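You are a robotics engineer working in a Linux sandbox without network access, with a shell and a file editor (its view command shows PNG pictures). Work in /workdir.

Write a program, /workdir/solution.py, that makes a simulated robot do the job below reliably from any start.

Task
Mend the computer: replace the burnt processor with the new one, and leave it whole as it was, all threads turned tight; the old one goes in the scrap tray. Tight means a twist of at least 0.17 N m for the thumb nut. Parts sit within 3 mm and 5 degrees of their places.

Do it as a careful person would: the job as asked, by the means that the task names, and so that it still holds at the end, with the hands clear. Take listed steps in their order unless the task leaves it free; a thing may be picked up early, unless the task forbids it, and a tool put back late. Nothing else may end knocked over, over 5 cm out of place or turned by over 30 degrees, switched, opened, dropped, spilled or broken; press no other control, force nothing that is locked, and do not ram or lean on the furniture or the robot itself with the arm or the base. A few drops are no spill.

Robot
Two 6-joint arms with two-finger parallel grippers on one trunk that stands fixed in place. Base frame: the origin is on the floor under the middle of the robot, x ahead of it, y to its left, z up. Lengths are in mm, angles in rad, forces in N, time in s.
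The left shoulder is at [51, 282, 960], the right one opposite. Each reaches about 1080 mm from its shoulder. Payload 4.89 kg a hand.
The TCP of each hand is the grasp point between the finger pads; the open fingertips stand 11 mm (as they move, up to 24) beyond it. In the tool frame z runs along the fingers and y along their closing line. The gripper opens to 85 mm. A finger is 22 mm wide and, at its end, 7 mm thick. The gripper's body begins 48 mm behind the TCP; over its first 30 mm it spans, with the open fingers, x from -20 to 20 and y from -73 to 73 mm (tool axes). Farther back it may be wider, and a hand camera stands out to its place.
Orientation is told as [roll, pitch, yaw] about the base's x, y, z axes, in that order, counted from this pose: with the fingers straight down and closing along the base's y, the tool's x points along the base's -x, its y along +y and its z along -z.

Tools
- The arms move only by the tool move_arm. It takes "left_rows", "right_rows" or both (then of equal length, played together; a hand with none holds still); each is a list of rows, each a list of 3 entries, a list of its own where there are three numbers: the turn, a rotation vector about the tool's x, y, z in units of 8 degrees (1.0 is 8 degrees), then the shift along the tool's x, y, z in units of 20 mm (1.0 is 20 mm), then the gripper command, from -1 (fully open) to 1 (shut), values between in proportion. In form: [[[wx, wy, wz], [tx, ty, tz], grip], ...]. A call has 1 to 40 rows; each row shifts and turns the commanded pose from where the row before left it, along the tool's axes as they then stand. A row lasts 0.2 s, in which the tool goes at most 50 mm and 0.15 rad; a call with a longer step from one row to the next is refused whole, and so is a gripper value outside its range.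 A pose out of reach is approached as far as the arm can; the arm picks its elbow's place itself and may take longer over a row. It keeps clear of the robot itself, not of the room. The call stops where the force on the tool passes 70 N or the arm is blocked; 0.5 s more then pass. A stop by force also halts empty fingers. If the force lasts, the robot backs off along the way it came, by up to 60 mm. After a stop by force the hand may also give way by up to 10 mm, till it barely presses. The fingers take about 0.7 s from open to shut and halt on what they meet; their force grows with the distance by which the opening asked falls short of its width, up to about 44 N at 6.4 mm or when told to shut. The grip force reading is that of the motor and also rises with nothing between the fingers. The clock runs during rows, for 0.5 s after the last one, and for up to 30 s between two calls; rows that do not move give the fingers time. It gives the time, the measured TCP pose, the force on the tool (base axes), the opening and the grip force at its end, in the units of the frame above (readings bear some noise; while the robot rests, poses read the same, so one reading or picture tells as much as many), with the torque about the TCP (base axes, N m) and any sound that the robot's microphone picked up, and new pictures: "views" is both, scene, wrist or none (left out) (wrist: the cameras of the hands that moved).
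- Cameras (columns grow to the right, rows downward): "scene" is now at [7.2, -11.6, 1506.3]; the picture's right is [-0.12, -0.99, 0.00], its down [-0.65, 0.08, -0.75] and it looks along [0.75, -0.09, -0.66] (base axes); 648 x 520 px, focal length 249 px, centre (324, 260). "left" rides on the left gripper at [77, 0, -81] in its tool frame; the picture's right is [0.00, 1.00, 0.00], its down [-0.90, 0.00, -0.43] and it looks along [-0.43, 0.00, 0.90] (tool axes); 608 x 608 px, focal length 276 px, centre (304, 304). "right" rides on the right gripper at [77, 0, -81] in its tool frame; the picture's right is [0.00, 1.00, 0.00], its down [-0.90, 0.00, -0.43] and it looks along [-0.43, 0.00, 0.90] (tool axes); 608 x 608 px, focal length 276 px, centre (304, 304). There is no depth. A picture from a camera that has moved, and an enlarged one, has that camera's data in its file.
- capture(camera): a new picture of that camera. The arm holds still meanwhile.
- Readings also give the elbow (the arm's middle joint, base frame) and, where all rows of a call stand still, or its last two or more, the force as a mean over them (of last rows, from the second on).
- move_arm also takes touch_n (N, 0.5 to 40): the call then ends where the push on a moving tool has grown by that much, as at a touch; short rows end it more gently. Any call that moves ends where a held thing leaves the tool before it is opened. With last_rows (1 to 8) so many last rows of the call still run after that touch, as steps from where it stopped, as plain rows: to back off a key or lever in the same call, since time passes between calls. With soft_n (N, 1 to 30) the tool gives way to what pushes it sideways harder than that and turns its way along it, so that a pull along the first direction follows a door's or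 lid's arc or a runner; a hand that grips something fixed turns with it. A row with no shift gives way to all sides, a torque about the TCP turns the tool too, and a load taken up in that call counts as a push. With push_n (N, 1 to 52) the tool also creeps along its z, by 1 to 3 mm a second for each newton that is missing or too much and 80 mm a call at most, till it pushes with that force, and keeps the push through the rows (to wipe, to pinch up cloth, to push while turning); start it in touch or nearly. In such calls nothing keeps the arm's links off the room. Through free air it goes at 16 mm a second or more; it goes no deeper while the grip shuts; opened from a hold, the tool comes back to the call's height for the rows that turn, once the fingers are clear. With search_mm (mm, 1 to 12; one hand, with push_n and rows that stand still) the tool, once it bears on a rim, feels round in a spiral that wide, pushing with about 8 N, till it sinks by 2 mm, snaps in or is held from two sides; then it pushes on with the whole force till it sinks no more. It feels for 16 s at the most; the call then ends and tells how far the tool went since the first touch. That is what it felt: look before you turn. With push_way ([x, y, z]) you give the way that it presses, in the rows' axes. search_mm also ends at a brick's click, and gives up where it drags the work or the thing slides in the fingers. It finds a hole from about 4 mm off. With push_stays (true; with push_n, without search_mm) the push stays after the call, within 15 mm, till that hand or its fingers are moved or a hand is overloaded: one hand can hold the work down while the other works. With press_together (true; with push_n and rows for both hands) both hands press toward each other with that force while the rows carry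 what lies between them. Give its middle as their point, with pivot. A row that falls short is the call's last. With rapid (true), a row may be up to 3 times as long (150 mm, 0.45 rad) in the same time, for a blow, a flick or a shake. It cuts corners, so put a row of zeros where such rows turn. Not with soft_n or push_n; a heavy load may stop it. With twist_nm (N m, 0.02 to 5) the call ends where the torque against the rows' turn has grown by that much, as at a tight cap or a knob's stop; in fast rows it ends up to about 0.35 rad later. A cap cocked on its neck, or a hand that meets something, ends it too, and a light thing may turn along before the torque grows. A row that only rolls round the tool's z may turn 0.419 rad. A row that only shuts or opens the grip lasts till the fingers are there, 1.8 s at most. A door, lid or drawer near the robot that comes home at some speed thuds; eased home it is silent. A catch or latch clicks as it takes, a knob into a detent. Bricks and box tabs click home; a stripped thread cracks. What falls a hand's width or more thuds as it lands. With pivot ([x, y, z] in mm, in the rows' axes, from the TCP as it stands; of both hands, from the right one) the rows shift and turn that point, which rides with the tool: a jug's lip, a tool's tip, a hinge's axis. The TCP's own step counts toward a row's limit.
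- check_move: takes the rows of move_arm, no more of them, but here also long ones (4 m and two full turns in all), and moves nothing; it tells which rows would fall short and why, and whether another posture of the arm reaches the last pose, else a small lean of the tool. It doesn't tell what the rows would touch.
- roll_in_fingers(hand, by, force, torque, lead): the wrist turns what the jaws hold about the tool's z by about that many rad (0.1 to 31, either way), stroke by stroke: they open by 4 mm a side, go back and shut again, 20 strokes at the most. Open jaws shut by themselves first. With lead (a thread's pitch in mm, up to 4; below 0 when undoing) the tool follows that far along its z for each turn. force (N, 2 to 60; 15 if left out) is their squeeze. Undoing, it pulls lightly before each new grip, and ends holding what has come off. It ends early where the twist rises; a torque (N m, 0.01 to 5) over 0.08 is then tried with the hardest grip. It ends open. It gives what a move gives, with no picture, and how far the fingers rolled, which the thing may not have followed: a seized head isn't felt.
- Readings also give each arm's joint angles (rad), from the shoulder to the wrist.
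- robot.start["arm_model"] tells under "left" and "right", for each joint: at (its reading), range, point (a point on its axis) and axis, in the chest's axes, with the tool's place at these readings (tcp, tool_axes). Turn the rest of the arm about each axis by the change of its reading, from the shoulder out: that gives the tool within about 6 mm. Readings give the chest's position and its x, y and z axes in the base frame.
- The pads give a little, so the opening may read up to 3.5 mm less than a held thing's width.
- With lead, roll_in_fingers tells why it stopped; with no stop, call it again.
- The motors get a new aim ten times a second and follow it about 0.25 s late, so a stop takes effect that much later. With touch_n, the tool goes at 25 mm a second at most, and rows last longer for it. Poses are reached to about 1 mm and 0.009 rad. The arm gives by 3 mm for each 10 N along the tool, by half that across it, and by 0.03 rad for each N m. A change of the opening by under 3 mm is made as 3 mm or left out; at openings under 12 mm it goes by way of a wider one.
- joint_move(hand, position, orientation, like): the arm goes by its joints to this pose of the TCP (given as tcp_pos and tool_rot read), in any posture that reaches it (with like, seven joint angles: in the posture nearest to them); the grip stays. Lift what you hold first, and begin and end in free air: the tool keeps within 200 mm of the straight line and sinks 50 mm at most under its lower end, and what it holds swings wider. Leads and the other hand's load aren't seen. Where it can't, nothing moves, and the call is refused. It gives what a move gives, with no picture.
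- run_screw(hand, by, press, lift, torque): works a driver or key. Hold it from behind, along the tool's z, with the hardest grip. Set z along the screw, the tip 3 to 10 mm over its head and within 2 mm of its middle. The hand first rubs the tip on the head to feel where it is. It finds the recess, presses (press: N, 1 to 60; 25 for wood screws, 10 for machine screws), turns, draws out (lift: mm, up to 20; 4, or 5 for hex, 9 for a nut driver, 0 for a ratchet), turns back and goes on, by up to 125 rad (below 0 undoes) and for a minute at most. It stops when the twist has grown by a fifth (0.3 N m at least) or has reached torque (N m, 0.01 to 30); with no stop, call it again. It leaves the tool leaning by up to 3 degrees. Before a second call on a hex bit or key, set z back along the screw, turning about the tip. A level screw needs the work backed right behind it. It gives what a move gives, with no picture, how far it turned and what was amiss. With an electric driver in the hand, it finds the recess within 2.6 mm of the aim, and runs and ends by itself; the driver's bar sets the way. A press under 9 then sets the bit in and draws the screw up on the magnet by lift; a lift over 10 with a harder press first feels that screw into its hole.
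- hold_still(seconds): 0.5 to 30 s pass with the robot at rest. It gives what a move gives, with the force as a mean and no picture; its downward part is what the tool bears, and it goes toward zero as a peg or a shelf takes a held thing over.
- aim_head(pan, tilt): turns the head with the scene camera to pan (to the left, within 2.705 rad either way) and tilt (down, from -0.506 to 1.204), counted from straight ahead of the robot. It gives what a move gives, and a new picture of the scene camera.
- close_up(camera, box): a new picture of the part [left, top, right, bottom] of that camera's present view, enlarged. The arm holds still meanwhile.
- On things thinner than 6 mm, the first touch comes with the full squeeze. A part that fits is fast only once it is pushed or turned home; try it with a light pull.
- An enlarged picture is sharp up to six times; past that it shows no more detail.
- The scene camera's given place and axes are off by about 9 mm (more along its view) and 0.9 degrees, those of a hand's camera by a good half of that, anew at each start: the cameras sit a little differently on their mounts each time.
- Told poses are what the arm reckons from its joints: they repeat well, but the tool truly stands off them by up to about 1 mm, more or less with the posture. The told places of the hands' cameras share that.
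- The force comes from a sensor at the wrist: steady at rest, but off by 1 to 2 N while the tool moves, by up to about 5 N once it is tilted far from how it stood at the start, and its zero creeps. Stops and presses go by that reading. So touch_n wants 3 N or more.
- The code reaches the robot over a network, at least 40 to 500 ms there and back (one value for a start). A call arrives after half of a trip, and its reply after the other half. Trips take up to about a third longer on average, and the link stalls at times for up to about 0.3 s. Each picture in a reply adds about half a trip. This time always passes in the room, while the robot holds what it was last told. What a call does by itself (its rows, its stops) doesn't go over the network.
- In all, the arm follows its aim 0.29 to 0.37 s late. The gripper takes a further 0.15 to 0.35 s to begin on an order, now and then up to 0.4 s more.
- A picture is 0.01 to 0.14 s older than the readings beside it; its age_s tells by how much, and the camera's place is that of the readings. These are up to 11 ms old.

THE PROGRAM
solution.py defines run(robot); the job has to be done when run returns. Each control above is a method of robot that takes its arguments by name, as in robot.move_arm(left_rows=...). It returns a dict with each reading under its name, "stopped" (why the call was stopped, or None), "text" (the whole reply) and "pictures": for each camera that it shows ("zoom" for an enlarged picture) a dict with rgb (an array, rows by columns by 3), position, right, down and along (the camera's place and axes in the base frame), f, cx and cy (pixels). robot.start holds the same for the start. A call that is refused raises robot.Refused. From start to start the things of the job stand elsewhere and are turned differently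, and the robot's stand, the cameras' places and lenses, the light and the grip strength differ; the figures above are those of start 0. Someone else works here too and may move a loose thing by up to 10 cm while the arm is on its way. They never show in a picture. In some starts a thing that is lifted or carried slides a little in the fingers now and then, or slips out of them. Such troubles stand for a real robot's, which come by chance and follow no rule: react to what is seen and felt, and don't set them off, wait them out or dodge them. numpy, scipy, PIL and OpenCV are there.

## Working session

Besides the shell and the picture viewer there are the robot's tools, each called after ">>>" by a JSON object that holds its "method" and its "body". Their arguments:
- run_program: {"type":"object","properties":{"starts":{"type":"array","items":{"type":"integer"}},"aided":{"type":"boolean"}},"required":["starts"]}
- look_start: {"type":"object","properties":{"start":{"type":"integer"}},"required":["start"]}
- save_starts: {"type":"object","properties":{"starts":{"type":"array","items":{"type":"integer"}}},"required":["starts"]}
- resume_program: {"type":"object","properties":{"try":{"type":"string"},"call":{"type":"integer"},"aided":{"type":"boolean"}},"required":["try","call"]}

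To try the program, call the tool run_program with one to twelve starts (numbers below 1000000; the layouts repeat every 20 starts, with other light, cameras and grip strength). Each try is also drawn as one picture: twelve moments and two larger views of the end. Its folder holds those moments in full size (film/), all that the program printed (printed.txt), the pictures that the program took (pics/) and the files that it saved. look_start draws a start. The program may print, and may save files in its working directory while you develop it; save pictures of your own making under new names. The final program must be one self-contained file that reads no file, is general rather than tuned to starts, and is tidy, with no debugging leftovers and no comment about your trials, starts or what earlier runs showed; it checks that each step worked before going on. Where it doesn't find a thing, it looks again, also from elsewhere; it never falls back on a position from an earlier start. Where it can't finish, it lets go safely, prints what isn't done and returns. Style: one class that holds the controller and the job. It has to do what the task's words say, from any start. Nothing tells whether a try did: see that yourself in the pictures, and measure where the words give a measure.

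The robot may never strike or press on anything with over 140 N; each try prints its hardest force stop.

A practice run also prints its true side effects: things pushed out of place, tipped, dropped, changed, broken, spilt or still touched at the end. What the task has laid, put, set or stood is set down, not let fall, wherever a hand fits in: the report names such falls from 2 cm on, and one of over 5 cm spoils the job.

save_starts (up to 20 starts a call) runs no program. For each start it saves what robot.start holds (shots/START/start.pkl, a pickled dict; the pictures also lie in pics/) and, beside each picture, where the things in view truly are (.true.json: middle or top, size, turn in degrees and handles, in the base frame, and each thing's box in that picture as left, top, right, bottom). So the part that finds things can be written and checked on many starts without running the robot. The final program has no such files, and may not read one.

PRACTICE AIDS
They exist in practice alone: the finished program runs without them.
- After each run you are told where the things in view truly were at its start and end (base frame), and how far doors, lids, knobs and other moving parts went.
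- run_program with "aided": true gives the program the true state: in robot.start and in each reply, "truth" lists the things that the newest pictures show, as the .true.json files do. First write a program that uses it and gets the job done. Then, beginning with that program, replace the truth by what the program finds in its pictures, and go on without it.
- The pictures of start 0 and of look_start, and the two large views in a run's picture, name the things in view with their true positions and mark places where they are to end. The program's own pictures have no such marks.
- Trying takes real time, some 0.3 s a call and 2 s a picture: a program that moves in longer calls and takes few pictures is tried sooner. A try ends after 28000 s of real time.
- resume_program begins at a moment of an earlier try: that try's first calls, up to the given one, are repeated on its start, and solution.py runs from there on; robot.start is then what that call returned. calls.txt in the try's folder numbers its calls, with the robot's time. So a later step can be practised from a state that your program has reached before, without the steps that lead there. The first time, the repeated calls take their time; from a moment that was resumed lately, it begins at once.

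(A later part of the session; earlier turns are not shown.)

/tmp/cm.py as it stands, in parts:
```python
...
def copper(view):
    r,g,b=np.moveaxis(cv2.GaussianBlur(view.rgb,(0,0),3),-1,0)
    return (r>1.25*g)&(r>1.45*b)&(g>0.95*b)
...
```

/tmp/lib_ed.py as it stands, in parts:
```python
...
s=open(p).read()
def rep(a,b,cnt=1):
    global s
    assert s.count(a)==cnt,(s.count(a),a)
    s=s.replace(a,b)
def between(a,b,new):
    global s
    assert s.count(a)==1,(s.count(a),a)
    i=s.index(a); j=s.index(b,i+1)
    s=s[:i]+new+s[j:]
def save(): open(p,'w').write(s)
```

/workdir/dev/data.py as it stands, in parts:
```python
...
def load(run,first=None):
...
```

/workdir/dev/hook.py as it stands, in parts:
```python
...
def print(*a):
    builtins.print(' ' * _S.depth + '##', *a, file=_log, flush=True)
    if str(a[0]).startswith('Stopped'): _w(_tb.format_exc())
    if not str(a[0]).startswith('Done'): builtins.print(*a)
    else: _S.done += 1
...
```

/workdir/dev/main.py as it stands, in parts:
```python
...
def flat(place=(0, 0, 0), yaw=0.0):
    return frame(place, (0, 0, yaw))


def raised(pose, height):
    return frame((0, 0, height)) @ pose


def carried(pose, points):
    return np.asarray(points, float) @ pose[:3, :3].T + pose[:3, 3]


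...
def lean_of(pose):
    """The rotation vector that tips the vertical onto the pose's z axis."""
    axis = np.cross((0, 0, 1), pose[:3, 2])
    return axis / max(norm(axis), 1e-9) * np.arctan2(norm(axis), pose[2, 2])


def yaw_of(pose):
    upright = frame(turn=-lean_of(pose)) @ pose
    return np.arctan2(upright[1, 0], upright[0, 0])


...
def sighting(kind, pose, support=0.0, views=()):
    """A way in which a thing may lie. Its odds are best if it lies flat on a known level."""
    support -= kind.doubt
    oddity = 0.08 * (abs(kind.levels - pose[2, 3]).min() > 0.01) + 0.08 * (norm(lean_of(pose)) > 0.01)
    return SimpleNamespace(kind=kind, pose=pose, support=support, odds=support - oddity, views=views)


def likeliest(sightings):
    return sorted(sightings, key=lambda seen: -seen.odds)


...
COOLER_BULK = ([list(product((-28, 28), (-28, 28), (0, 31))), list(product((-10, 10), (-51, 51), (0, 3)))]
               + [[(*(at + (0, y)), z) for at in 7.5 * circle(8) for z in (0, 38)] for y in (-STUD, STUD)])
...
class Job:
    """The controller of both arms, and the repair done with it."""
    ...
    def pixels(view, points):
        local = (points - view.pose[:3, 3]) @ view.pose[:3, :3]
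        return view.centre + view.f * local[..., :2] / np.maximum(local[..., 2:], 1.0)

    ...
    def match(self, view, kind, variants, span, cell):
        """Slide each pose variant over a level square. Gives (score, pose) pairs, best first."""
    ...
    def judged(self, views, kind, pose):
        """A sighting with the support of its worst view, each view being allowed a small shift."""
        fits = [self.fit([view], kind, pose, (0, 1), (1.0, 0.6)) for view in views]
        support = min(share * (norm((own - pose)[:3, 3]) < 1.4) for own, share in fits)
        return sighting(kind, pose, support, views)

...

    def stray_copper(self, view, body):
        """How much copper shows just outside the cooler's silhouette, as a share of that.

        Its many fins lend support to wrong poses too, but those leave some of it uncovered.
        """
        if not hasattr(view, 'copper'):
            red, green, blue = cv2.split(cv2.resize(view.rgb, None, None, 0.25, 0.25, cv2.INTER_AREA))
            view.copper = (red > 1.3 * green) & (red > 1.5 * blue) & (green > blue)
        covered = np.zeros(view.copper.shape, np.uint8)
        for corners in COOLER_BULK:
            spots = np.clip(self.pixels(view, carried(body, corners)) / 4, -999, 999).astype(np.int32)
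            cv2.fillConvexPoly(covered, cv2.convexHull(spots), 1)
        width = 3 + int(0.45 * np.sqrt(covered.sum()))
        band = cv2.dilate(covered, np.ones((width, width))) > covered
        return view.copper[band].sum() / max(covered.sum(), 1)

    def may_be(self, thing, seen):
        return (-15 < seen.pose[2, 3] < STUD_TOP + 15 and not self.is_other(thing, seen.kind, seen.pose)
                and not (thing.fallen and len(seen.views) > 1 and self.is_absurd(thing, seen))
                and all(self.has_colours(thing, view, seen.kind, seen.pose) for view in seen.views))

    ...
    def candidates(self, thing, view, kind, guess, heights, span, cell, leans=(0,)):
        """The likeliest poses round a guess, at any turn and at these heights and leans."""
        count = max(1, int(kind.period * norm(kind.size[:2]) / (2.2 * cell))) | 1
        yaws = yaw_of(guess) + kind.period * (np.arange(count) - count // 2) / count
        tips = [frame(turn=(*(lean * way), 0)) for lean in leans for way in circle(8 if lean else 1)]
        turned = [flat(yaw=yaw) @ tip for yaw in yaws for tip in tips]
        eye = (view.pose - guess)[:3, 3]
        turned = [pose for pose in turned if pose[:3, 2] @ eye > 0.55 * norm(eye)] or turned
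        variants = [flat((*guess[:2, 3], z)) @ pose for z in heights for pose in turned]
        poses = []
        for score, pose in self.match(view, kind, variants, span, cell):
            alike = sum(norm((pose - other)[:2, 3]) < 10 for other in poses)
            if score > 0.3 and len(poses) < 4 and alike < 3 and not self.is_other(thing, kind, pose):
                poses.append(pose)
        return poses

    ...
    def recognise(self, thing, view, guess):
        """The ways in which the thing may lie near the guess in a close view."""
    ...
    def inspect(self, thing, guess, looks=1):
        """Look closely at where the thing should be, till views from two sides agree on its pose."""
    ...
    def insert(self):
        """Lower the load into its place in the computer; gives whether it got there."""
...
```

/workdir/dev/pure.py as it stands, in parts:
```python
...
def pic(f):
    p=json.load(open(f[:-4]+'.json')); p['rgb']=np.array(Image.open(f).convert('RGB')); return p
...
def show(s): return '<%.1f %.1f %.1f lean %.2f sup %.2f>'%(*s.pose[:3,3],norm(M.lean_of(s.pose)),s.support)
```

```bash
cd /workdir; sed -n 1250,1625p dev/main.py
```

```text
        pad = flat((0, 0, 6 - self.fingertips(self.gap())))
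        slid = [pad @ frame((0, 0, drop), (0, pitch, 0)) @ inv(pad) @ self.hold
                for drop in np.arange(-12, 3, 2.0) for pitch in np.arange(-0.6, 0.61, 0.06)]
        starts = [self.hold] + [hold for _, hold in self.match(view, kind, slid, 12, 0.6)[:3]]
        hold, support = max((self.fit([view], kind, start, free) for start in starts
                             for free in (LEVEL_AXES, UPRIGHT_AXES, ALL_AXES)), key=odds)
        if support > 0.5:
            self.hold = hold

    def hover(self, goal, height):
        """Bring the load over a goal and see how it is held; gives whether it got there."""
        for _ in range(4):
            before = self.hold
            arrived = self.travel(raised(goal, height) @ inv(before))
            if self.load is None:
                break
            if arrived:
                self.check_hold()
                if abs(twist_of(inv(before) @ self.hold) * (1, 1, 1, 40, 40, 40)).max() < 2:
                    return True
        return False

    def touch_down(self, goal):
        """Lower the load till it bears; gives how far over the goal that is."""
        pose, force = goal @ inv(self.hold), 7.0 if self.load.kind.name == 'cooler' else 4.5
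        self.line_up(pose)
        return self.lower(raised(pose, -4), force) - 4 if self.load else np.inf

    def put_aside(self, places=None):
        """Set the load down on a free place of the mat; gives False if it was lost on the way."""
        thing, places = self.load, places or self.free_places
        goals = places(thing)
        for slack in (4.5, 4.5, 12, 25):
            choice = self.best_goal(thing, self.hand, self.hold, goals)
            if choice is None:
                break
            goal = choice[1]
            down = self.hover(goal, 17) and self.touch_down(goal) < slack - min(thing.kind.tip, 0)
            if self.load is None:
                return False
            if down:
                self.release()
                return True
            goals = [option for option in goals if norm((option[1] - goal)[:2, 3]) > 30]
            goals = goals or places(thing)
        raise RuntimeError('there is no free place for the %s' % thing.name)

    def feel_in(self, goal):
        """Feel round with a load that bears on the rim of its place; gives the height left."""
        self.play([self.row()] * 2, push_n=5, search_mm=2.5)
        self.aim[self.hand] = self.told(self.hand)
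        return (self.where() @ self.hold - goal)[2, 3]

    def insert(self):
        """Lower the load into its place in the computer; gives whether it got there."""
        thing = self.load
        kind = thing.kind
        narrow = kind in (NUT, CHIP)
        for attempt in range(3):
            if attempt == 1:
                self.follow_board()
            goal = self.place_of(thing)
            if kind is NUT:
                goal = goal @ flat(yaw=WRIST_RANGE - self.posture(self.hand, goal @ inv(self.hold))[1])
            if self.load is None or not self.hover(goal, kind.entry + 10):
                break
            if norm(lean_of(self.hold)) > (0.08 if narrow else 0.3) or narrow and abs(self.hold[0, 3]) > 1.5:
                break
            left = self.touch_down(goal)
            if self.load and kind.slack <= left < kind.entry + 2:
                left = self.feel_in(goal)
            if self.load is None:
                break
            if -2.5 < left < kind.slack:
                return True
            self.line(raised(self.aimed(), kind.entry + 10 - left), 4, touch_n=2 * PULL)
        return False

    # ---------------------------------------------------------------- threads

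    def comes_free(self):
        """Pull lightly at the nut in the fingers; gives whether it follows."""
        start = self.aimed()
        stop = self.line(raised(start, 5), 1.3, touch_n=6)
        if stop:
            self.line(start)
        return not stop

    def regrip(self, winding, rise):
        """Let go of the nut, wind the wrist back and take hold of it again."""
        nut, depth = self.load, self.hold[2, 3]
        self.release()
        self.line(raised(self.aimed(), rise))
        self.wind(winding)
        self.load, self.hold = nut, flat((0, 0, depth))
        self.fingers(0)

    def unscrew(self):
        """Turn the nut in the fingers off its stud, stroke by stroke; gives whether it came off."""
        for _ in range(12):
            self.wind(WRIST_RANGE)
            if self.load and (self.where() @ self.hold)[2, 3] > NUT.level + 3.5 and self.comes_free():
                return True
            if self.load:
                self.regrip(-WRIST_RANGE, PITCH * WRIST_RANGE / np.pi)
            if self.load is None:
                break
        return False

    def run_down(self):
        """Turn the nut in the fingers down its stud till it bears, and let go of it."""
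        engaged = False
        for _ in range(12):
            if not engaged:
                self.line(raised(self.aimed(), -1.2))
            if self.load is None or self.wind(-WRIST_RANGE, twist_nm=0.1):
                break
            if not engaged and self.comes_free():
                self.wind(WRIST_RANGE)
                self.lower(raised(self.aimed(), -8))
            elif self.load:
                self.regrip(WRIST_RANGE, -PITCH * WRIST_RANGE / np.pi * engaged)
                engaged = True
        if self.load:
            self.release()

    def twist_tight(self):
        """Turn the nut in the fingers on in small steps; gives the highest twist that it bore."""
        def torque():
            return self.state[self.hand + '_wrist_torque'][2]

        self.release()
        self.state = self.robot.hold_still(seconds=0.5)
        zero, twist, highest = torque(), 0.0, 0.0
        self.fingers(0)
        for _ in range(45):
            self.roll(-0.06)
            twist, before = torque() - zero, twist
            highest = max(highest, (twist + before) / 2)
            if highest >= TWIST:
                break
        self.fingers(2 * NUT.size[0] + SPREAD)
        print('The nut bore a twist of %.2f N m.' % highest)
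        return highest

    # ---------------------------------------------------------------- the job

    def survey(self):
        for self.hand in SIDES:
            self.withdraw()
        self.base = dict.fromkeys(SIDES, inv(self.find_mat()))
        self.overviews = [view for pair in zip(self.calibrate('right'), self.calibrate('left'))
                          for view in pair]
        self.locate(self.board)
        self.seat = self.board.pose
        for part, y in zip(self.parts, (0, 0, 0, 0, 0, STUD, -STUD)):
            part.home = flat((0, y, part.kind.level))
            if part is not self.new:
                part.pose = self.seat @ part.home
        self.locate(self.new)
        self.stands.append(self.new.pose)
        self.locate(self.tray)

    def follow_board(self):
        """Look whether the mainboard still lies where it did, and take the seat along if not."""
        before = self.board.pose
        self.locate(self.board)
        motion = self.board.pose @ inv(before)
        if norm((motion @ self.seat - self.seat)[:2, 3]) > 1.0 or abs(yaw_of(motion)) > 0.015:
            for part in self.parts:
                if self.is_seated(part, 60):
                    part.pose = motion @ part.pose
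            self.seat = motion @ self.seat
        else:
            self.board.pose = before

    def check_on(self, part):
        """Locate a part, and the board too if the part has left it. Make room where grips have failed."""
        expected = self.is_seated(part, 60)
        self.locate(part)
        if expected and not self.is_seated(part):
            self.follow_board()
            self.locate(part)
        if part.missed and len(part.missed) % 2 == 0 and not self.is_seated(part, 8):
            neighbours = self.neighbours(part)
            for other in neighbours:
                self.locate(other)
                self.shift_aside(other)
            if len(part.missed) > 2 or not neighbours:
                self.drag(part)
            self.locate(part)

    def neighbours(self, part):
        """The parked parts that leave no room for a finger beside this one."""
        def footprint(thing):
            return carried(thing.pose, self.hull(thing.kind))[:, :2]

        return [other for other in self.parts if other is not part and self.is_parked(other)
                and cdist(footprint(part), footprint(other)).min() < 20]

    def drag(self, part):
        """Draw a part that the fingers cannot get round toward the open, with their tips on its top."""
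        def room(shift):
            gaps = np.maximum(*self.distances(points + shift, part)).min(1)
            costs = [cost for cost, _, _ in self.rated(part, flat(shift) @ part.pose, self.grasps(part))]
            return np.minimum(gaps, 20).sum() - 0.1 * norm(points.mean(0) + shift) - 0.2 * min([300] + costs)

        points = carried(part.pose, self.hull(part.kind))
        top = flat((*points.mean(0)[:2], points[:, 2].max() + self.fingertips(0)))
        options = self.rated(part, top, [flat(yaw=yaw) for yaw in np.arange(8) * np.pi / 4])
        if not options:
            raise RuntimeError('the %s is out of reach' % part.name)
        _, hand, turn = options[0]
        shift = max(np.c_[25 * circle(12), np.zeros(12)], key=room)
        self.use(hand)
        self.fingers(0)
        if self.travel(raised(top @ turn, 14)):
            self.lower(raised(top @ turn, -np.ptp(points[:, 2])))
            self.line(flat(shift) @ self.aimed(), 2, push_n=7, touch_n=15)
        self.aim[hand] = self.told(hand)
        self.line(raised(self.aimed(), 30))
        self.fingers(85)
        part.fallen = True

    def shift_aside(self, part):
        plan = self.plan(part, self.free_places(part), self.grasps(part))
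        if plan is None:
            self.drag(part)
        return plan and self.pick(part, *plan) and self.put_aside()

    def turn_up(self, part):
        """Turn a fallen part a step toward upright, or first lay it where the hand has room for that."""
        kind = part.kind
        alike = [part.pose @ flat(yaw=yaw) for yaw in np.arange(0, 6.2, kind.period or np.pi / 12)]
        part.pose = min(alike, key=lambda pose: self.turning_cost(part, pose))
        plan = (self.is_parked(part) and self.turning_cost(part, part.pose) < 45
                and self.plan(part, self.righting_places(part), self.turning_grasps(kind)))
        if not plan:
            self.shift_aside(part)
        elif self.pick(part, *plan) and self.put_aside(self.righting_places):
            part.kind, part.pose = self.flattest(part, part.pose @ kind.body)

    def is_parked(self, part):
        """Whether a part lies flat on the mat, clear of the computer and the tray."""
        return (abs(carried(part.pose, self.hull(part.kind, [0]))[:, 2]).max() < 2.5
                and not self.is_on_board(part.pose, part.kind.size[:2].min())
                and norm((part.pose - self.tray.pose)[:2, 3]) > TRAY.size[1])

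    def take_off(self, part):
        for _ in range(TRIES):
            self.check_on(part)
            if self.is_parked(part) or self.shift_aside(part):
                return
        raise RuntimeError('the %s could not be taken off' % part.name)

    def scrap(self):
        chip = self.burnt
        for _ in range(TRIES):
            self.locate(self.tray)
            self.check_on(chip)
            place = carried(inv(self.tray.pose), chip.pose[:3, 3])
            if (abs(place[:2]) < TRAY.size[:2] - 15).all() and place[2] < TRAY_FLOOR + 6:
                return
            plan = self.plan(chip, self.tray_places(), self.grasps(chip))
            if plan is None:
                self.shift_aside(chip)
            elif self.pick(chip, *plan):
                self.into_tray()
        raise RuntimeError('the burnt processor could not be put in the tray')

    def into_tray(self):
        chip, tray = self.load, self.tray
        for attempt in range(3):
            if attempt and self.load:
                self.locate(tray)
            choice = self.load and self.best_goal(chip, self.hand, self.hold, self.tray_places())
            if (choice and self.hover(choice[1], TRAY.size[2] + 12) and self.is_still_there(tray)
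                    and self.touch_down(choice[1]) < 10 and self.load):
                self.release()
        if self.load:
            self.put_aside()

    def read_socket(self):
        """Take the exact seat from the empty socket, and the processor's turn from its yellow mark."""
        socket = item('socket', SOCKET)
        for _ in range(3):
            for view in socket.views if self.inspect(socket, sighting(SOCKET, self.seat), 2) else ():
                marked = self.turned_to_mark(view, SOCKET, socket.pose)
                if marked is not None:
                    self.seat = socket.pose
                    self.new.home = raised(inv(self.seat) @ marked, CHIP.level)
                    return
            self.follow_board()
        raise RuntimeError('the socket and its yellow mark could not be made out')

    def fit_in(self, part):
        resumed = False
        for _ in range(TRIES):
            self.check_on(part)
            if self.is_seated(part, 2.5 if part.kind is NUT else 1.5):
                return
            plan = part.kind is part.kinds[0] and self.plan_fitting(part)
            if part.kind is not part.kinds[0]:
                self.turn_up(part)
            elif plan and part.kind is NUT and self.is_seated(part, NUT.entry - 2) and not resumed:
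                resumed = self.grip(part, *plan, WRIST_RANGE)
                if resumed:
                    self.run_down()
            elif plan is None or part.missed or norm(lean_of(part.pose)) > 0.1:
                self.shift_aside(part)
            elif self.pick(part, *plan):
                if not self.insert():
                    if self.load:
                        self.put_aside()
                elif part.kind is NUT:
                    self.run_down()
                else:
                    self.release()
        raise RuntimeError('the %s could not be put in its place' % part.name)

    def tighten(self, nut):
        bears = True
        for _ in range(TRIES):
            self.fit_in(nut)
            plan = self.plan_fitting(nut)
            if plan and self.grip(nut, *plan, 2.2 if bears else WRIST_RANGE):
                if not bears:
                    self.run_down()
                elif self.twist_tight() > 1.25 * TIGHT:
                    return
                bears = not bears
        raise RuntimeError('the %s could not be turned tight' % nut.name)

    def clear(self):
        """Set down what is still held, and take the hand away."""
        try:
            if self.load:
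                self.put_aside()
        except (RuntimeError, self.robot.Refused):
            if self.load:
                self.lower(raised(self.aimed(), -(self.where() @ self.hold)[2, 3] - 12))
            if self.load:
                self.release()
        self.withdraw()

    def steps(self):
        return ([('find the computer, the new processor and the tray', self.survey, ())]
                + [('take off the ' + part.name, self.take_off, (part,)) for part in self.stack[::-1]]
                + [('scrap the burnt processor', self.scrap, ()),
                   ('read the mark of the socket', self.read_socket, ()),
                   ('fit the new processor', self.fit_in, (self.new,))]
                + [('put back the ' + part.name, self.fit_in, (part,)) for part in self.stack]
                + [('tighten the ' + nut.name, self.tighten, (nut,)) for nut in self.nuts]
                + [('see that the burnt processor is still in the tray', self.scrap, ())])

    def run(self):
        steps = self.steps()
        try:
            while steps:
                _, action, arguments = steps[0]
                action(*arguments)
                print('Done:', steps.pop(0)[0])
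        except Exception as trouble:
            print('Stopped:', trouble)
            print('Not done:', '; '.join(step[0] for step in steps))
        self.clear()


def run(robot):
    Job(robot).run()
```

```bash
cd /workdir; cat dev/pure.py; echo ------; cat /tmp/c402.py; echo ------; cat /tmp/cm2.py; echo ------; cat dev/reg.py; echo -----; cat /tmp/lib_ed.py; ls runs | tail -30
```

```text
"""Offline Job with the calibration rebuilt from the pictures of a try of the pure build."""
import sys, json, glob, os; sys.path.insert(0,'/workdir/dev')
import numpy as np, main as M
from numpy.linalg import inv, norm
from PIL import Image
from types import SimpleNamespace as NS
def pic(f):
    p=json.load(open(f[:-4]+'.json')); p['rgb']=np.array(Image.open(f).convert('RGB')); return p
def job(run, org):
    st=dict(pictures={h:pic(f'runs/{run}/pics/000_{h}.png') for h in M.SIDES})
    for h in M.SIDES: st[h+'_tool_rot']=[0,0,0]; st[h+'_tcp_pos']=[0,0,0]
    j=M.Job(NS(start=st)); rough=M.flat(-np.array(org,float)); j.miss={}
    for h in M.SIDES:
        j.hand=h; j.sight[h]=rough,np.eye(4); views=[]
        for f in sorted(glob.glob(f'runs/{run}/pics/0[0-6]?_{h}.png'))[2:]:
            v=j.placed(pic(f))
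            if j.fix_on_grid(v):
                views.append(v); j.sight[h],j.miss[h]=j.linked([v.told for v in views],views,rough,np.eye(4))
        j.miss[h]=(len(views),round(j.miss[h],2))
    j.zoom=lambda n,h: (setattr(j,'hand',h), j.placed(pic(f'runs/{run}/pics/{n:03d}_zoom.png')))[1]
    return j
def show(s): return '<%.1f %.1f %.1f lean %.2f sup %.2f>'%(*s.pose[:3,3],norm(M.lean_of(s.pose)),s.support)
------
import sys,time,pickle; sys.path.insert(0,'/workdir/dev')
from pure import *
run='038_start402'
j=job(run,(815.4,-20,749)); print(j.miss)
seat=M.flat((-60.4,0,0)); j.board.pose=seat; j.seat=seat; j.tray.pose=M.flat((100,-190,0)); j.new.pose=M.raised(seat,24.2)
c=j.stack[0]; c.fallen=True
V={}
for n in (355,358,361,365,367,370,373,439,442,444,446,449,487,489,493):
    best=None
    for h in ('left','right'):
        v=j.zoom(n,h); s,p=j.match(v,M.BOARD,[seat],4,1.0)[0]; sup=j.fit([v],M.BOARD,seat)[1]
        if best is None or sup>best[0]: best=(sup,h,v)
    V[n]=best[2]; v=best[2]
    print(n,best[1],'%.2f'%best[0],'eye',np.round(v.pose[:3,3]),'f',round(v.f),'centre@z70',np.round(j.on_plane(v,np.array([[304.,304.]]),70)[0,:2]))
pickle.dump((j.sight,V),open('/tmp/v402.pkl','wb'))
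for n in (487,489):
    g=M.sighting(M.COOLER,M.flat((-60,20,50)))
    t=time.time(); f=j.recognise(c,V[n],g); print(n,[(s.kind is M.COOLER,show(s),np.round(M.lean_of(s.pose),2),round(M.yaw_of(s.pose),2)) for s in f],time.time()-t)
------
exec(open('/workdir/dev/ph.py').read().split("if __name__=='__main__':\n    S")[0])
S=pickle.load(open('/tmp/cs.pkl','rb'))
j=fresh(); R={}; out=[]
for s in S:
    if s['run'] not in R: R[s['run']]={r['n']:r for r in recs(s['run'])}
    for n in s['views']:
        v=view(R[s['run']][n]); t=time.time(); x=j.stray_copper(v,s['pose']@ALL[s['kind']].body); t=time.time(); j.stray_copper(v,s['pose']@ALL[s['kind']].body)
        out.append((round(x,3),s['run'],n,s['kind'],s['ok'],s['truth'],round(time.time()-t,4)))
out.sort(); print(np.percentile([o[0] for o in out],[0,50,90,95,99]))
for o in out[-24:]: print(*o)
------
"""reg.py RUN... : replay inspect on recorded pictures"""
exec(open('/workdir/dev/c1.py').read().split("if __name__")[0])
ALL={kn(k):k for k in M.NUTS+M.FANS+M.CHIPS+M.BARS+M.COOLERS+(M.TRAY,M.SOCKET,M.BOARD)}
TN={'nut':'nut','bar':'bar','fan':'fan','cooler':'copper','tray':'scrap tray','chip':'processor'}
def truth(r,name,pose):
    c=[t for t in r['truth'] if TN.get(name,'??') in t['name'] and 'centre' in t]
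    if not c or r['org'] is None: return None
    t=min(c,key=lambda t:norm(np.array(t['centre'])-r['org']-pose[:3,3])); return t
def groups(run):
    out=[]
    for r in recs(run):
        if r['caller']!='inspect': out.append([]); continue
        if out and out[-1] and out[-1][-1]['kind'].split('_')[0]==r['kind'].split('_')[0] and norm(np.array(out[-1][-1]['guess'])[:2,3]-np.array(r['guess'])[:2,3])<45: out[-1].append(r)
        else: out.append([r])
    return [g for g in out if g]
def replay(g,fallen=False,guess=None,verbose=False):
    j=fresh(); k=ALL[g[0]['kind']]; gp=np.array(g[0]['guess']) if guess is None else guess
    t=truth(g[-1],k.name,gp)
    th={'nut':j.nuts[0],'bar':j.stack[2],'fan':j.stack[1],'cooler':j.stack[0],'tray':j.tray,'board':j.board,'socket':M.item('socket',M.SOCKET),
        'chip':j.new if (t and 'new' in t['name']) or (not t and not 236<g[0]['n']<268) else j.burnt}[k.name]
    th.fallen=fallen and th in j.parts
    it=iter(g); cur=[None]
    def vantage(*a):
        cur[0]=next(it,None); return cur[0] is not None
    j.vantage=vantage; j.close_up=lambda *a: view(cur[0])
    if verbose:
        old=j.confirm; orec=j.recognise
        def rec_(a,b,c):
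            r=orec(a,b,c); print('   rec',b.n,[(kn(s.kind),tw(s.pose).round(1).tolist(),round(float(s.support),2)) for s in r]); return r
        def conf(a,ss,l):
            for s in M.likeliest(ss)[:5]: print('      ',kn(s.kind),tw(s.pose),round(s.support,2),round(s.odds,2),[v.n for v in s.views])
            return old(a,ss,l)
        j.confirm=conf; j.recognise=rec_
    sup=[0]; old2=j.confirm
    def c2(a,ss,l):
        if ss: sup[0]=M.likeliest(ss)[0].support
        return old2(a,ss,l)
    j.confirm=c2
    t0=time.time(); ok=j.inspect(th,M.sighting(th.kinds[0] if guess is not None else k,gp),len(g)); dt=time.time()-t0
    err=None
    if ok:
        t=truth(g[-1],k.name,th.pose)
        if t: err=np.r_[M.carried(th.pose,(0,0,th.kind.size[2]/2))[:2]-(np.array(t['centre'])-g[-1]['org'])[:2],th.pose[2,3]-(t['foot_top_z'][0]-749)]
    return ok,th,sup[0],err,dt,t
if __name__=='__main__':
    fallen='-f' in sys.argv
    for run in [a for a in sys.argv[1:] if a[0]!='-']:
        sups={}
        for g in groups(run):
            ok,th,sup,err,dt,t=replay(g,fallen)
            if ok: sups.setdefault(th.kind.name,[]).append(round(float(sup),2))
            if not ok or sup<0.68 or (err is not None and (abs(err[:2]).max()>1.6 or abs(err[2])>1.5 and th is not None and th.kind.name!='tray')) or norm(M.lean_of(th.pose))>0 or th.kind is not th.kinds[0]:
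                print(run,[r['n'] for r in g],th.name,ok,kn(th.kind),None if th.pose is None else tw(th.pose),round(sup,2),None if err is None else err.round(1),'%.1fs'%dt, t and t['tilt'],flush=True)
        print(run,{k:(min(v),np.median(v)) for k,v in sups.items()},flush=True)
-----
p='/workdir/dev/main.py'
s=open(p).read()
def rep(a,b,cnt=1):
    global s
    assert s.count(a)==cnt,(s.count(a),a)
    s=s.replace(a,b)
def between(a,b,new):
    global s
    assert s.count(a)==1,(s.count(a),a)
    i=s.index(a); j=s.index(b,i+1)
    s=s[:i]+new+s[j:]
def save(): open(p,'w').write(s)
033_start210
033_start211
034_start212
034_start213
034_start214
034_start215
034_start216
034_start217
034_start218
034_start219
034_start326
034_start329
034_start332
034_start335
035_start216
035_start218
036_start218
037_start218
038_start205
038_start218
038_start400
038_start401
038_start402
038_start403
038_start404
038_start406
038_start407
038_start408
038_start409
038_start410
```

```bash
cd /workdir; cat runs/038_start402/printed.txt; ls runs/038_start402 | head; ls runs/038_start402/pics | wc -l
```

```text
Done: find the computer, the new processor and the tray
Done: take off the second nut
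Done: take off the first nut
Done: take off the clamp bar
Done: take off the fan
Done: take off the cooler
Done: scrap the burnt processor
Done: read the mark of the socket
Done: fit the new processor
The cooler has slipped out of the fingers.
Looking for the cooler.
Looking for the cooler.
The cooler has slipped out of the fingers.
Done: put back the cooler
The fan has slipped out of the fingers.
Done: put back the fan
Done: put back the clamp bar
Done: put back the first nut
Done: put back the second nut
The nut bore a twist of 0.28 N m.
Done: tighten the first nut
The nut bore a twist of 0.29 N m.
Done: tighten the second nut
Done: see that the burnt processor is still in the tray
calls.txt
film
film.png
pics
printed.txt
solution.py
382
```

```bash
cd /workdir; export OMP_NUM_THREADS=1; cat > /tmp/e1.py <<'EOF'
exec(open('/tmp/lib_ed.py').read())
between("    def stray_copper(self, view, body):","    def may_be(",'''    def stray_copper(self, view, kind, pose):
        """What speaks against a cooler lying so: the copper that shows just outside its silhouette.

        Its many fins lend support to wrong poses too, but those leave some of it uncovered.
        """
        if kind.name != 'cooler' or not self.stack[0].fallen:
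            return 0.0
        if not hasattr(view, 'copper'):
            red, green, blue = cv2.split(cv2.resize(view.rgb, None, None, 0.25, 0.25, cv2.INTER_AREA))
            view.copper = (red > 1.6 * green) & (green > 1.3 * blue) & (red > 20)
        covered = np.zeros(view.copper.shape, np.uint8)
        for corners in COOLER_BULK:
            spots = np.clip(self.pixels(view, carried(pose @ kind.body, corners)) / 4, -999, 999)
            cv2.fillConvexPoly(covered, cv2.convexHull(spots.astype(np.int32)), 1)
        width = 3 + int(0.45 * np.sqrt(covered.sum()))
        band = cv2.dilate(covered, np.ones((width, width))) > covered
        return np.clip(2 * view.copper[band].sum() / max(covered.sum(), 1) - 0.08, 0, 0.25)

''')
rep('''        support = min(share * (norm((own - pose)[:3, 3]) < 1.4) for own, share in fits)
''','''        support = min(share * (norm((own - pose)[:3, 3]) < 1.4) - self.stray_copper(view, kind, own)
                      for view, (own, share) in zip(views, fits))
''')
rep('''        poses = []
        for score, pose in self.match(view, kind, variants, span, cell):
''','''        matches, poses = self.match(view, kind, variants, span, cell)[:400], []
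        for score, pose in sorted(matches, key=lambda match: self.stray_copper(view, kind, match[1]) - match[0]):
''')
save()
EOF
python3 /tmp/e1.py
cat > /tmp/t402.py <<'EOF'
import sys,time,pickle,importlib; sys.path.insert(0,'/workdir/dev')
import pure
from pure import *
mod=sys.argv[1]
M=importlib.import_module(mod); pure.M=M
run='038_start402'
st=dict(pictures={h:pic(f'runs/{run}/pics/000_{h}.png') for h in M.SIDES})
for h in M.SIDES: st[h+'_tool_rot']=[0,0,0]; st[h+'_tcp_pos']=[0,0,0]
j=M.Job(NS(start=st))
sight,V=pickle.load(open('/tmp/v402.pkl','rb'))
seat=M.flat((-60.4,0,0)); j.board.pose=seat; j.seat=seat; j.tray.pose=M.flat((100,-190,0)); j.new.pose=M.raised(seat,24.2)
c=j.stack[0]; c.fallen=True
for n in (355,358,361,365,367,439,442,444,446,487,489,493):
    g=M.sighting(M.COOLER,M.flat((-60,10,70)))
    t=time.time(); f=j.recognise(c,V[n],g); print(n,[(s.kind is M.COOLER,show(s),np.round(M.lean_of(s.pose),2).tolist(),round(float(M.yaw_of(s.pose)),2)) for s in f],'%.1fs'%(time.time()-t),flush=True)
EOF
(python3 /tmp/t402.py main > /tmp/o_new.txt 2>&1 &  python3 /tmp/t402.py main_038 > /tmp/o_old.txt 2>&1; wait); echo NEW; cat /tmp/o_new.txt; echo OLD; cat /tmp/o_old.txt
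```

```text
NEW
355 [(True, '<-62.6 16.3 58.7 lean 0.65 sup 0.67>', [0.64, -0.05, 0.0], -0.23), (False, '<-44.0 24.5 83.2 lean 0.61 sup 0.62>', [0.38, -0.47, 0.0], 3.07), (True, '<-64.1 16.3 47.6 lean 0.82 sup 0.76>', [0.76, 0.31, -0.0], -0.37), (False, '<-85.5 10.9 27.0 lean 0.95 sup 0.84>', [0.32, 0.9, -0.0], -0.18)] 14.3s
358 [(True, '<-62.3 2.1 79.5 lean 0.54 sup 0.69>', [0.54, 0.05, -0.0], 0.1), (False, '<-52.9 -29.7 19.2 lean 0.95 sup 0.70>', [0.93, -0.21, 0.0], -0.93)] 14.9s
361 [(False, '<-50.8 35.1 20.6 lean 0.57 sup 0.66>', [0.04, -0.57, 0.0], 2.59), (True, '<-39.1 14.0 57.7 lean 0.91 sup 0.71>', [0.43, -0.81, 0.0], -0.22), (False, '<-46.7 17.6 54.7 lean 0.90 sup 0.67>', [0.48, -0.76, 0.0], 2.95)] 12.7s
365 [(False, '<-70.6 30.9 40.1 lean 1.05 sup 0.78>', [0.85, 0.6, -0.0], -0.03)] 13.2s
367 [(True, '<-50.2 24.4 34.6 lean 0.90 sup 0.80>', [0.73, 0.52, -0.0], -0.37), (False, '<-76.3 24.9 59.6 lean 0.97 sup 0.98>', [0.85, 0.46, -0.0], -0.07)] 9.8s
439 [(True, '<-60.5 -2.6 66.5 lean 0.00 sup 0.62>', [0.0, 0.0, 0.0], -0.17), (True, '<-54.7 14.0 49.5 lean 0.62 sup 0.69>', [0.57, -0.24, 0.0], -0.33), (False, '<-48.3 14.6 51.2 lean 0.56 sup 0.73>', [0.25, -0.5, 0.0], 2.95), (False, '<-41.6 16.2 42.8 lean 0.97 sup 0.93>', [0.14, -0.96, 0.0], 2.5)] 14.1s
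442 [(True, '<-63.1 17.1 63.1 lean 0.71 sup 0.70>', [0.71, 0.01, -0.0], -0.29), (False, '<-81.5 18.9 56.4 lean 0.64 sup 0.61>', [0.37, 0.53, -0.0], -0.75), (False, '<-58.9 -36.3 3.3 lean 0.86 sup 0.68>', [0.86, 0.07, -0.0], -1.71)] 14.8s
444 [(True, '<-47.1 19.4 93.0 lean 0.66 sup 0.68>', [0.66, 0.04, -0.0], 0.14), (False, '<-70.2 7.0 76.2 lean 0.56 sup 0.68>', [-0.34, 0.45, 0.0], -0.1), (False, '<-74.9 4.3 31.2 lean 1.04 sup 0.69>', [-0.4, 0.96, 0.0], -0.21)] 17.0s
446 [(False, '<-92.9 8.3 85.4 lean 0.72 sup 0.65>', [-0.71, 0.14, 0.0], 1.47), (False, '<-69.8 -12.4 53.7 lean 0.99 sup 0.62>', [-0.94, 0.31, 0.0], 1.36)] 12.6s
487 [(True, '<-58.8 7.3 67.9 lean 0.00 sup 0.67>', [0.0, 0.0, 0.0], -0.16), (True, '<-63.4 6.5 44.3 lean 0.00 sup 0.69>', [0.0, 0.0, 0.0], -0.16), (False, '<-57.3 11.1 88.0 lean 0.00 sup 0.60>', [0.0, 0.0, 0.0], 2.95), (True, '<-62.0 17.5 66.0 lean 0.70 sup 0.77>', [0.7, 0.01, -0.0], -0.26), (False, '<-72.5 15.2 84.6 lean 0.55 sup 0.81>', [0.12, 0.54, -0.0], -0.16), (True, '<-68.2 15.6 36.8 lean 0.77 sup 0.79>', [0.71, 0.29, -0.0], -0.36), (False, '<-84.9 14.2 47.9 lean 0.91 sup 0.76>', [0.26, 0.87, -0.0], -0.2)] 13.3s
489 [(True, '<-60.9 17.0 62.8 lean 0.73 sup 0.73>', [0.73, 0.1, -0.0], -0.39), (False, '<-70.7 23.7 51.6 lean 0.60 sup 0.62>', [0.59, 0.1, -0.0], -0.59)] 14.1s
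493 [] 9.7s
OLD
355 [(True, '<-63.8 1.6 0.0 lean 0.00 sup 0.64>', [0.0, 0.0, 0.0], -0.27), (True, '<-44.6 -4.1 -8.3 lean 0.00 sup 0.61>', [0.0, 0.0, 0.0], -0.36), (True, '<-56.1 16.4 2.9 lean 0.54 sup 0.75>', [0.54, 0.02, -0.0], -0.23)] 14.4s
358 [(False, '<-39.0 -12.1 0.0 lean 0.00 sup 0.62>', [0.0, 0.0, 0.0], -0.37), (False, '<-40.1 -8.8 8.6 lean 0.00 sup 0.63>', [0.0, 0.0, 0.0], -0.61), (False, '<-86.8 2.5 73.2 lean 0.00 sup 0.69>', [0.0, 0.0, 0.0], 0.01), (True, '<-38.7 -25.0 6.4 lean 0.76 sup 0.66>', [0.75, -0.12, 0.0], -0.03), (False, '<-52.9 -29.7 19.2 lean 0.95 sup 0.95>', [0.93, -0.21, 0.0], -0.93)] 13.7s
361 [(True, '<-42.8 27.1 14.7 lean 0.69 sup 0.82>', [0.17, -0.67, 0.0], -0.21), (False, '<-102.9 48.4 11.3 lean 0.84 sup 0.74>', [-0.13, 0.83, 0.0], 0.5)] 10.4s
365 [(True, '<-79.9 55.2 23.7 lean 0.96 sup 0.79>', [0.53, 0.8, -0.0], -1.3), (False, '<-66.5 42.4 25.7 lean 0.99 sup 0.77>', [0.64, 0.76, -0.0], 0.18)] 13.1s
367 [(True, '<-32.7 48.1 16.0 lean 0.00 sup 0.71>', [0.0, 0.0, 0.0], 1.3), (False, '<-48.1 44.7 30.5 lean 0.88 sup 0.93>', [0.76, 0.45, -0.0], -0.2)] 10.2s
439 [(True, '<-60.5 -2.6 66.5 lean 0.00 sup 0.62>', [0.0, 0.0, 0.0], -0.17), (True, '<-73.4 4.7 16.0 lean 0.00 sup 0.69>', [0.0, 0.0, 0.0], -0.03), (False, '<-61.3 13.8 0.0 lean 0.00 sup 0.73>', [0.0, 0.0, 0.0], -0.43), (True, '<-62.7 1.8 38.8 lean 0.00 sup 0.66>', [0.0, 0.0, 0.0], -0.19), (False, '<-58.6 4.9 16.0 lean 0.00 sup 0.67>', [0.0, 0.0, 0.0], 0.05), (True, '<-59.7 12.0 35.2 lean 0.35 sup 0.75>', [0.33, -0.13, 0.0], -0.25), (False, '<-68.3 34.7 3.4 lean 0.68 sup 0.72>', [0.56, 0.38, -0.0], -0.05), (True, '<-73.9 16.4 50.0 lean 0.89 sup 0.73>', [0.06, -0.89, 0.0], -1.68), (False, '<-52.8 24.6 0.1 lean 0.93 sup 0.83>', [0.02, -0.93, 0.0], -3.02)] 14.0s
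442 [(False, '<-43.9 -9.3 8.7 lean 0.00 sup 0.60>', [0.0, 0.0, 0.0], -0.48), (True, '<-59.8 13.4 38.9 lean 0.70 sup 0.77>', [0.67, 0.19, -0.0], -0.31), (True, '<-56.5 -16.4 40.2 lean 0.82 sup 0.75>', [0.82, 0.05, -0.0], 0.07), (False, '<-58.9 -36.3 3.3 lean 0.86 sup 0.93>', [0.86, 0.07, -0.0], -1.71)] 13.7s
444 [] 13.3s
446 [(True, '<-67.4 2.7 16.0 lean 0.00 sup 0.63>', [0.0, 0.0, 0.0], -0.03), (True, '<-70.1 4.0 30.3 lean 0.00 sup 0.62>', [0.0, 0.0, 0.0], 0.01), (False, '<-92.9 8.3 85.4 lean 0.72 sup 0.65>', [-0.71, 0.14, 0.0], 1.47), (True, '<-27.4 -26.3 3.8 lean 0.80 sup 0.85>', [-0.48, 0.64, 0.0], 1.58)] 12.9s
487 [(True, '<-58.8 7.3 67.9 lean 0.00 sup 0.67>', [0.0, 0.0, 0.0], -0.16), (True, '<-70.5 1.6 0.0 lean 0.00 sup 0.69>', [0.0, 0.0, 0.0], -0.18), (False, '<-50.0 5.5 16.0 lean 0.00 sup 0.73>', [0.0, 0.0, 0.0], 2.9), (True, '<-70.4 1.6 0.0 lean 0.00 sup 0.69>', [0.0, 0.0, 0.0], -0.17), (False, '<-46.1 9.0 77.4 lean 0.00 sup 0.73>', [0.0, 0.0, 0.0], 2.86), (True, '<-65.4 12.9 21.3 lean 0.58 sup 0.81>', [0.58, -0.06, 0.0], -0.29), (False, '<-91.0 2.5 87.3 lean 0.65 sup 0.62>', [0.11, 0.64, -0.0], 1.4)] 14.1s
489 [(False, '<-32.3 -0.8 0.0 lean 0.00 sup 0.64>', [0.0, 0.0, 0.0], -0.31), (False, '<-34.1 0.8 -11.2 lean 0.00 sup 0.69>', [0.0, 0.0, 0.0], -0.34), (False, '<-95.5 -4.2 77.9 lean 0.09 sup 0.70>', [-0.08, 0.01, 0.0], 0.01)] 12.9s
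493 [(False, '<-70.5 52.7 3.6 lean 0.69 sup 0.64>', [0.29, 0.63, -0.0], 1.22), (True, '<-47.4 13.8 44.8 lean 0.91 sup 0.74>', [0.07, -0.91, 0.0], 0.99), (False, '<-24.2 59.9 2.8 lean 0.91 sup 0.66>', [0.29, -0.86, 0.0], 2.59)] 10.0s
```

```bash
cd /workdir; export OMP_NUM_THREADS=1; cat > /tmp/t402b.py <<'EOF'
exec(open('/tmp/t402.py').read().split("for n in (355")[0])
for seq in ((355,358,361,365,367),(439,442,444,446),(487,489,493),(442,487,355),(489,442)):
    c.kind=M.COOLER; c.pose=M.flat((-60,10,70)); c.fallen=True
    it=iter(seq); cur=[None]
    def vantage(*a):
        cur[0]=next(it,None); return cur[0] is not None
    j.vantage=vantage; j.close_up=lambda *a: V[cur[0]]
    old=M.Job.confirm
    def conf(a,ss,l):
        for s in M.likeliest(ss)[:3]: print('      ',cur[0],s.kind is M.COOLER,show(s),np.round(M.lean_of(s.pose),2).tolist(),round(float(M.yaw_of(s.pose)),2))
        return old(j,a,ss,l)
    j.confirm=conf
    t=time.time(); ok=j.inspect(c,c,2); print(seq,ok,c.kind is M.COOLER,np.round(c.pose[:3,3],1),np.round(M.lean_of(c.pose),2),round(float(M.yaw_of(c.pose)),2),'%.0fs'%(time.time()-t),flush=True)
EOF
(python3 /tmp/t402b.py main > /tmp/o_new.txt 2>&1 &  python3 /tmp/t402b.py main_038 > /tmp/o_old.txt 2>&1; wait); echo NEW; cat /tmp/o_new.txt; echo OLD; cat /tmp/o_old.txt
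```

```text
NEW
       358 True <-64.1 16.4 51.2 lean 0.83 sup 0.57> [0.78, 0.31, -0.0] -0.36
       358 True <-61.0 16.2 71.9 lean 0.70 sup 0.51> [0.69, -0.08, 0.0] -0.23
       358 True <-70.7 20.5 67.1 lean 0.63 sup 0.50> [0.58, 0.24, -0.0] -0.3
       361 True <-63.2 16.0 54.2 lean 0.62 sup 0.67> [0.62, -0.04, 0.0] -0.23
       361 True <-64.1 16.6 59.8 lean 0.86 sup 0.65> [0.81, 0.3, -0.0] -0.39
       361 False <-43.1 26.1 74.3 lean 0.60 sup 0.38> [0.37, -0.47, 0.0] 3.04
(355, 358, 361, 365, 367) True True [-63.2  16.   54.2] [ 0.62 -0.04  0.  ] -0.23 45s
       442 True <-59.5 -6.6 78.8 lean 0.00 sup 0.29> [0.0, 0.0, 0.0] -0.17
       442 True <-54.5 13.2 53.1 lean 0.00 sup 0.28> [0.0, 0.0, 0.0] -0.33
       442 False <-48.3 14.4 52.0 lean 0.56 sup 0.28> [0.25, -0.5, 0.0] 2.94
       444 False <-42.0 13.9 45.9 lean 0.97 sup 0.47> [0.14, -0.97, 0.0] 2.5
       444 True <-53.0 12.2 54.6 lean 0.65 sup 0.46> [0.58, -0.29, 0.0] -0.36
       444 True <-61.5 -0.0 58.5 lean 0.00 sup 0.35> [0.0, 0.0, 0.0] -0.14
       446 False <-32.5 17.4 53.4 lean 1.00 sup 0.48> [-0.06, -1.0, 0.0] -2.87
       446 False <-57.2 19.9 40.3 lean 0.00 sup 0.30> [0.0, 0.0, 0.0] -1.18
       446 False <-47.7 9.5 60.4 lean 0.57 sup 0.36> [0.25, -0.51, 0.0] 2.97
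(439, 442, 444, 446) False True [-60.  10.  70.] [0. 0. 0.] 0.0 54s
       489 True <-57.9 16.8 58.2 lean 0.70 sup 0.67> [0.69, 0.07, -0.0] -0.41
       489 True <-62.3 17.3 61.6 lean 0.68 sup 0.48> [0.68, 0.0, -0.0] -0.26
       489 True <-65.4 16.0 48.6 lean 0.78 sup 0.45> [0.74, 0.26, -0.0] -0.38
(487, 489, 493) True True [-57.9  16.8  58.2] [ 0.69  0.07 -0.  ] -0.41 24s
       487 True <-62.1 16.9 60.6 lean 0.71 sup 0.67> [0.71, -0.01, 0.0] -0.28
       487 True <-67.1 15.9 44.5 lean 0.79 sup 0.52> [0.74, 0.28, -0.0] -0.36
       487 True <-60.2 6.8 56.4 lean 0.00 sup 0.42> [0.0, 0.0, 0.0] -0.18
(442, 487, 355) True True [-62.1  16.9  60.6] [ 0.71 -0.01  0.  ] -0.28 28s
       442 True <-62.2 17.3 65.2 lean 0.75 sup 0.58> [0.74, 0.11, -0.0] -0.38
       442 True <-69.8 18.0 74.0 lean 0.62 sup 0.57> [0.56, 0.26, -0.0] -0.32
       442 False <-69.2 24.8 47.6 lean 0.61 sup 0.44> [0.61, 0.09, -0.0] -0.58
(489, 442) False True [-60.  10.  70.] [0. 0. 0.] 0.0 29s
OLD
       358 False <-42.6 -8.1 16.0 lean 0.00 sup 0.35> [0.0, 0.0, 0.0] -0.56
       358 False <-42.6 -8.2 16.0 lean 0.00 sup 0.35> [0.0, 0.0, 0.0] -0.56
       361 True <-58.1 16.8 8.3 lean 0.58 sup 0.49> [0.58, 0.07, -0.0] -0.21
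       365 False <-43.0 -8.4 16.0 lean 0.00 sup 0.48> [0.0, 0.0, 0.0] -0.54
       365 False <-43.0 -8.2 16.0 lean 0.00 sup 0.48> [0.0, 0.0, 0.0] -0.54
       365 True <-55.7 16.3 3.6 lean 0.54 sup 0.48> [0.54, 0.0, -0.0] -0.23
       367 False <-62.4 -6.6 54.1 lean 0.57 sup 0.63> [-0.03, 0.57, 0.0] 1.59
       367 True <-55.8 16.6 13.3 lean 0.59 sup 0.60> [0.59, 0.0, -0.0] -0.22
(355, 358, 361, 365, 367) False True [-60.  10.  70.] [0. 0. 0.] 0.0 72s
       442 False <-57.3 6.0 16.0 lean 0.00 sup 0.61> [0.0, 0.0, 0.0] 2.94
       442 False <-58.5 5.2 16.0 lean 0.00 sup 0.50> [0.0, 0.0, 0.0] 0.04
       442 True <-63.5 5.0 30.3 lean 0.00 sup 0.50> [0.0, 0.0, 0.0] -0.18
       444 False <-58.4 5.3 16.0 lean 0.00 sup 0.46> [0.0, 0.0, 0.0] 0.06
       444 True <-73.4 4.7 16.0 lean 0.00 sup 0.35> [0.0, 0.0, 0.0] -0.03
       444 False <-56.8 6.1 16.0 lean 0.00 sup 0.32> [0.0, 0.0, 0.0] 2.93
       446 False <-58.2 5.5 16.0 lean 0.00 sup 0.52> [0.0, 0.0, 0.0] 0.04
       446 True <-73.5 3.7 16.0 lean 0.00 sup 0.44> [0.0, 0.0, 0.0] -0.03
       446 True <-67.7 2.8 16.0 lean 0.00 sup 0.43> [0.0, 0.0, 0.0] -0.02
(439, 442, 444, 446) False True [-60.  10.  70.] [0. 0. 0.] 0.0 59s
       489 True <-65.2 14.1 16.0 lean 0.00 sup 0.55> [0.0, 0.0, 0.0] -0.28
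       489 False <-49.7 5.6 16.0 lean 0.00 sup 0.55> [0.0, 0.0, 0.0] 2.91
       489 False <-55.5 -11.7 39.8 lean 0.00 sup 0.57> [0.0, 0.0, 0.0] -0.41
       493 True <-64.2 11.8 33.2 lean 0.00 sup 0.52> [0.0, 0.0, 0.0] -0.28
       493 False <-31.1 30.6 41.0 lean 0.63 sup 0.37> [0.01, -0.63, 0.0] 2.22
       493 False <-22.0 47.1 13.0 lean 0.00 sup 0.26> [0.0, 0.0, 0.0] 2.4
(487, 489, 493) False True [-60.  10.  70.] [0. 0. 0.] 0.0 41s
       487 True <-57.9 13.7 35.3 lean 0.70 sup 0.57> [0.68, 0.18, -0.0] -0.31
       487 False <-47.2 -9.1 20.1 lean 0.00 sup 0.44> [0.0, 0.0, 0.0] -0.47
       487 True <-43.7 6.9 9.8 lean 0.64 sup 0.51> [0.41, -0.5, 0.0] 3.04
       355 True <-65.9 15.8 23.0 lean 0.62 sup 0.65> [0.6, 0.17, -0.0] -0.26
       355 True <-60.0 13.8 39.9 lean 0.70 sup 0.63> [0.68, 0.19, -0.0] -0.31
(442, 487, 355) False True [-60.  10.  70.] [0. 0. 0.] 0.0 41s
       442 False <-53.4 -7.3 16.0 lean 0.00 sup 0.50> [0.0, 0.0, 0.0] -0.5
       442 True <-61.5 16.7 61.6 lean 0.78 sup 0.60> [0.78, 0.02, -0.0] -0.26
       442 False <-64.5 -37.7 -0.0 lean 0.90 sup 0.59> [0.9, 0.11, -0.0] -1.87
(489, 442) False True [-60.  10.  70.] [0. 0. 0.] 0.0 28s
```

```bash
cd /workdir; python3 - <<'EOF'
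from PIL import Image
ns=(355,358,361,365,367,439,442,444,446,487,489,493)
im=Image.new('RGB',(4*400,3*400))
for k,n in enumerate(ns):
    im.paste(Image.open(f'runs/038_start402/pics/{n:03d}_zoom.png').convert('RGB').resize((400,400)),(k%4*400,k//4*400))
im.save('/tmp/m.png')
EOF
```

```text
(no output)
```

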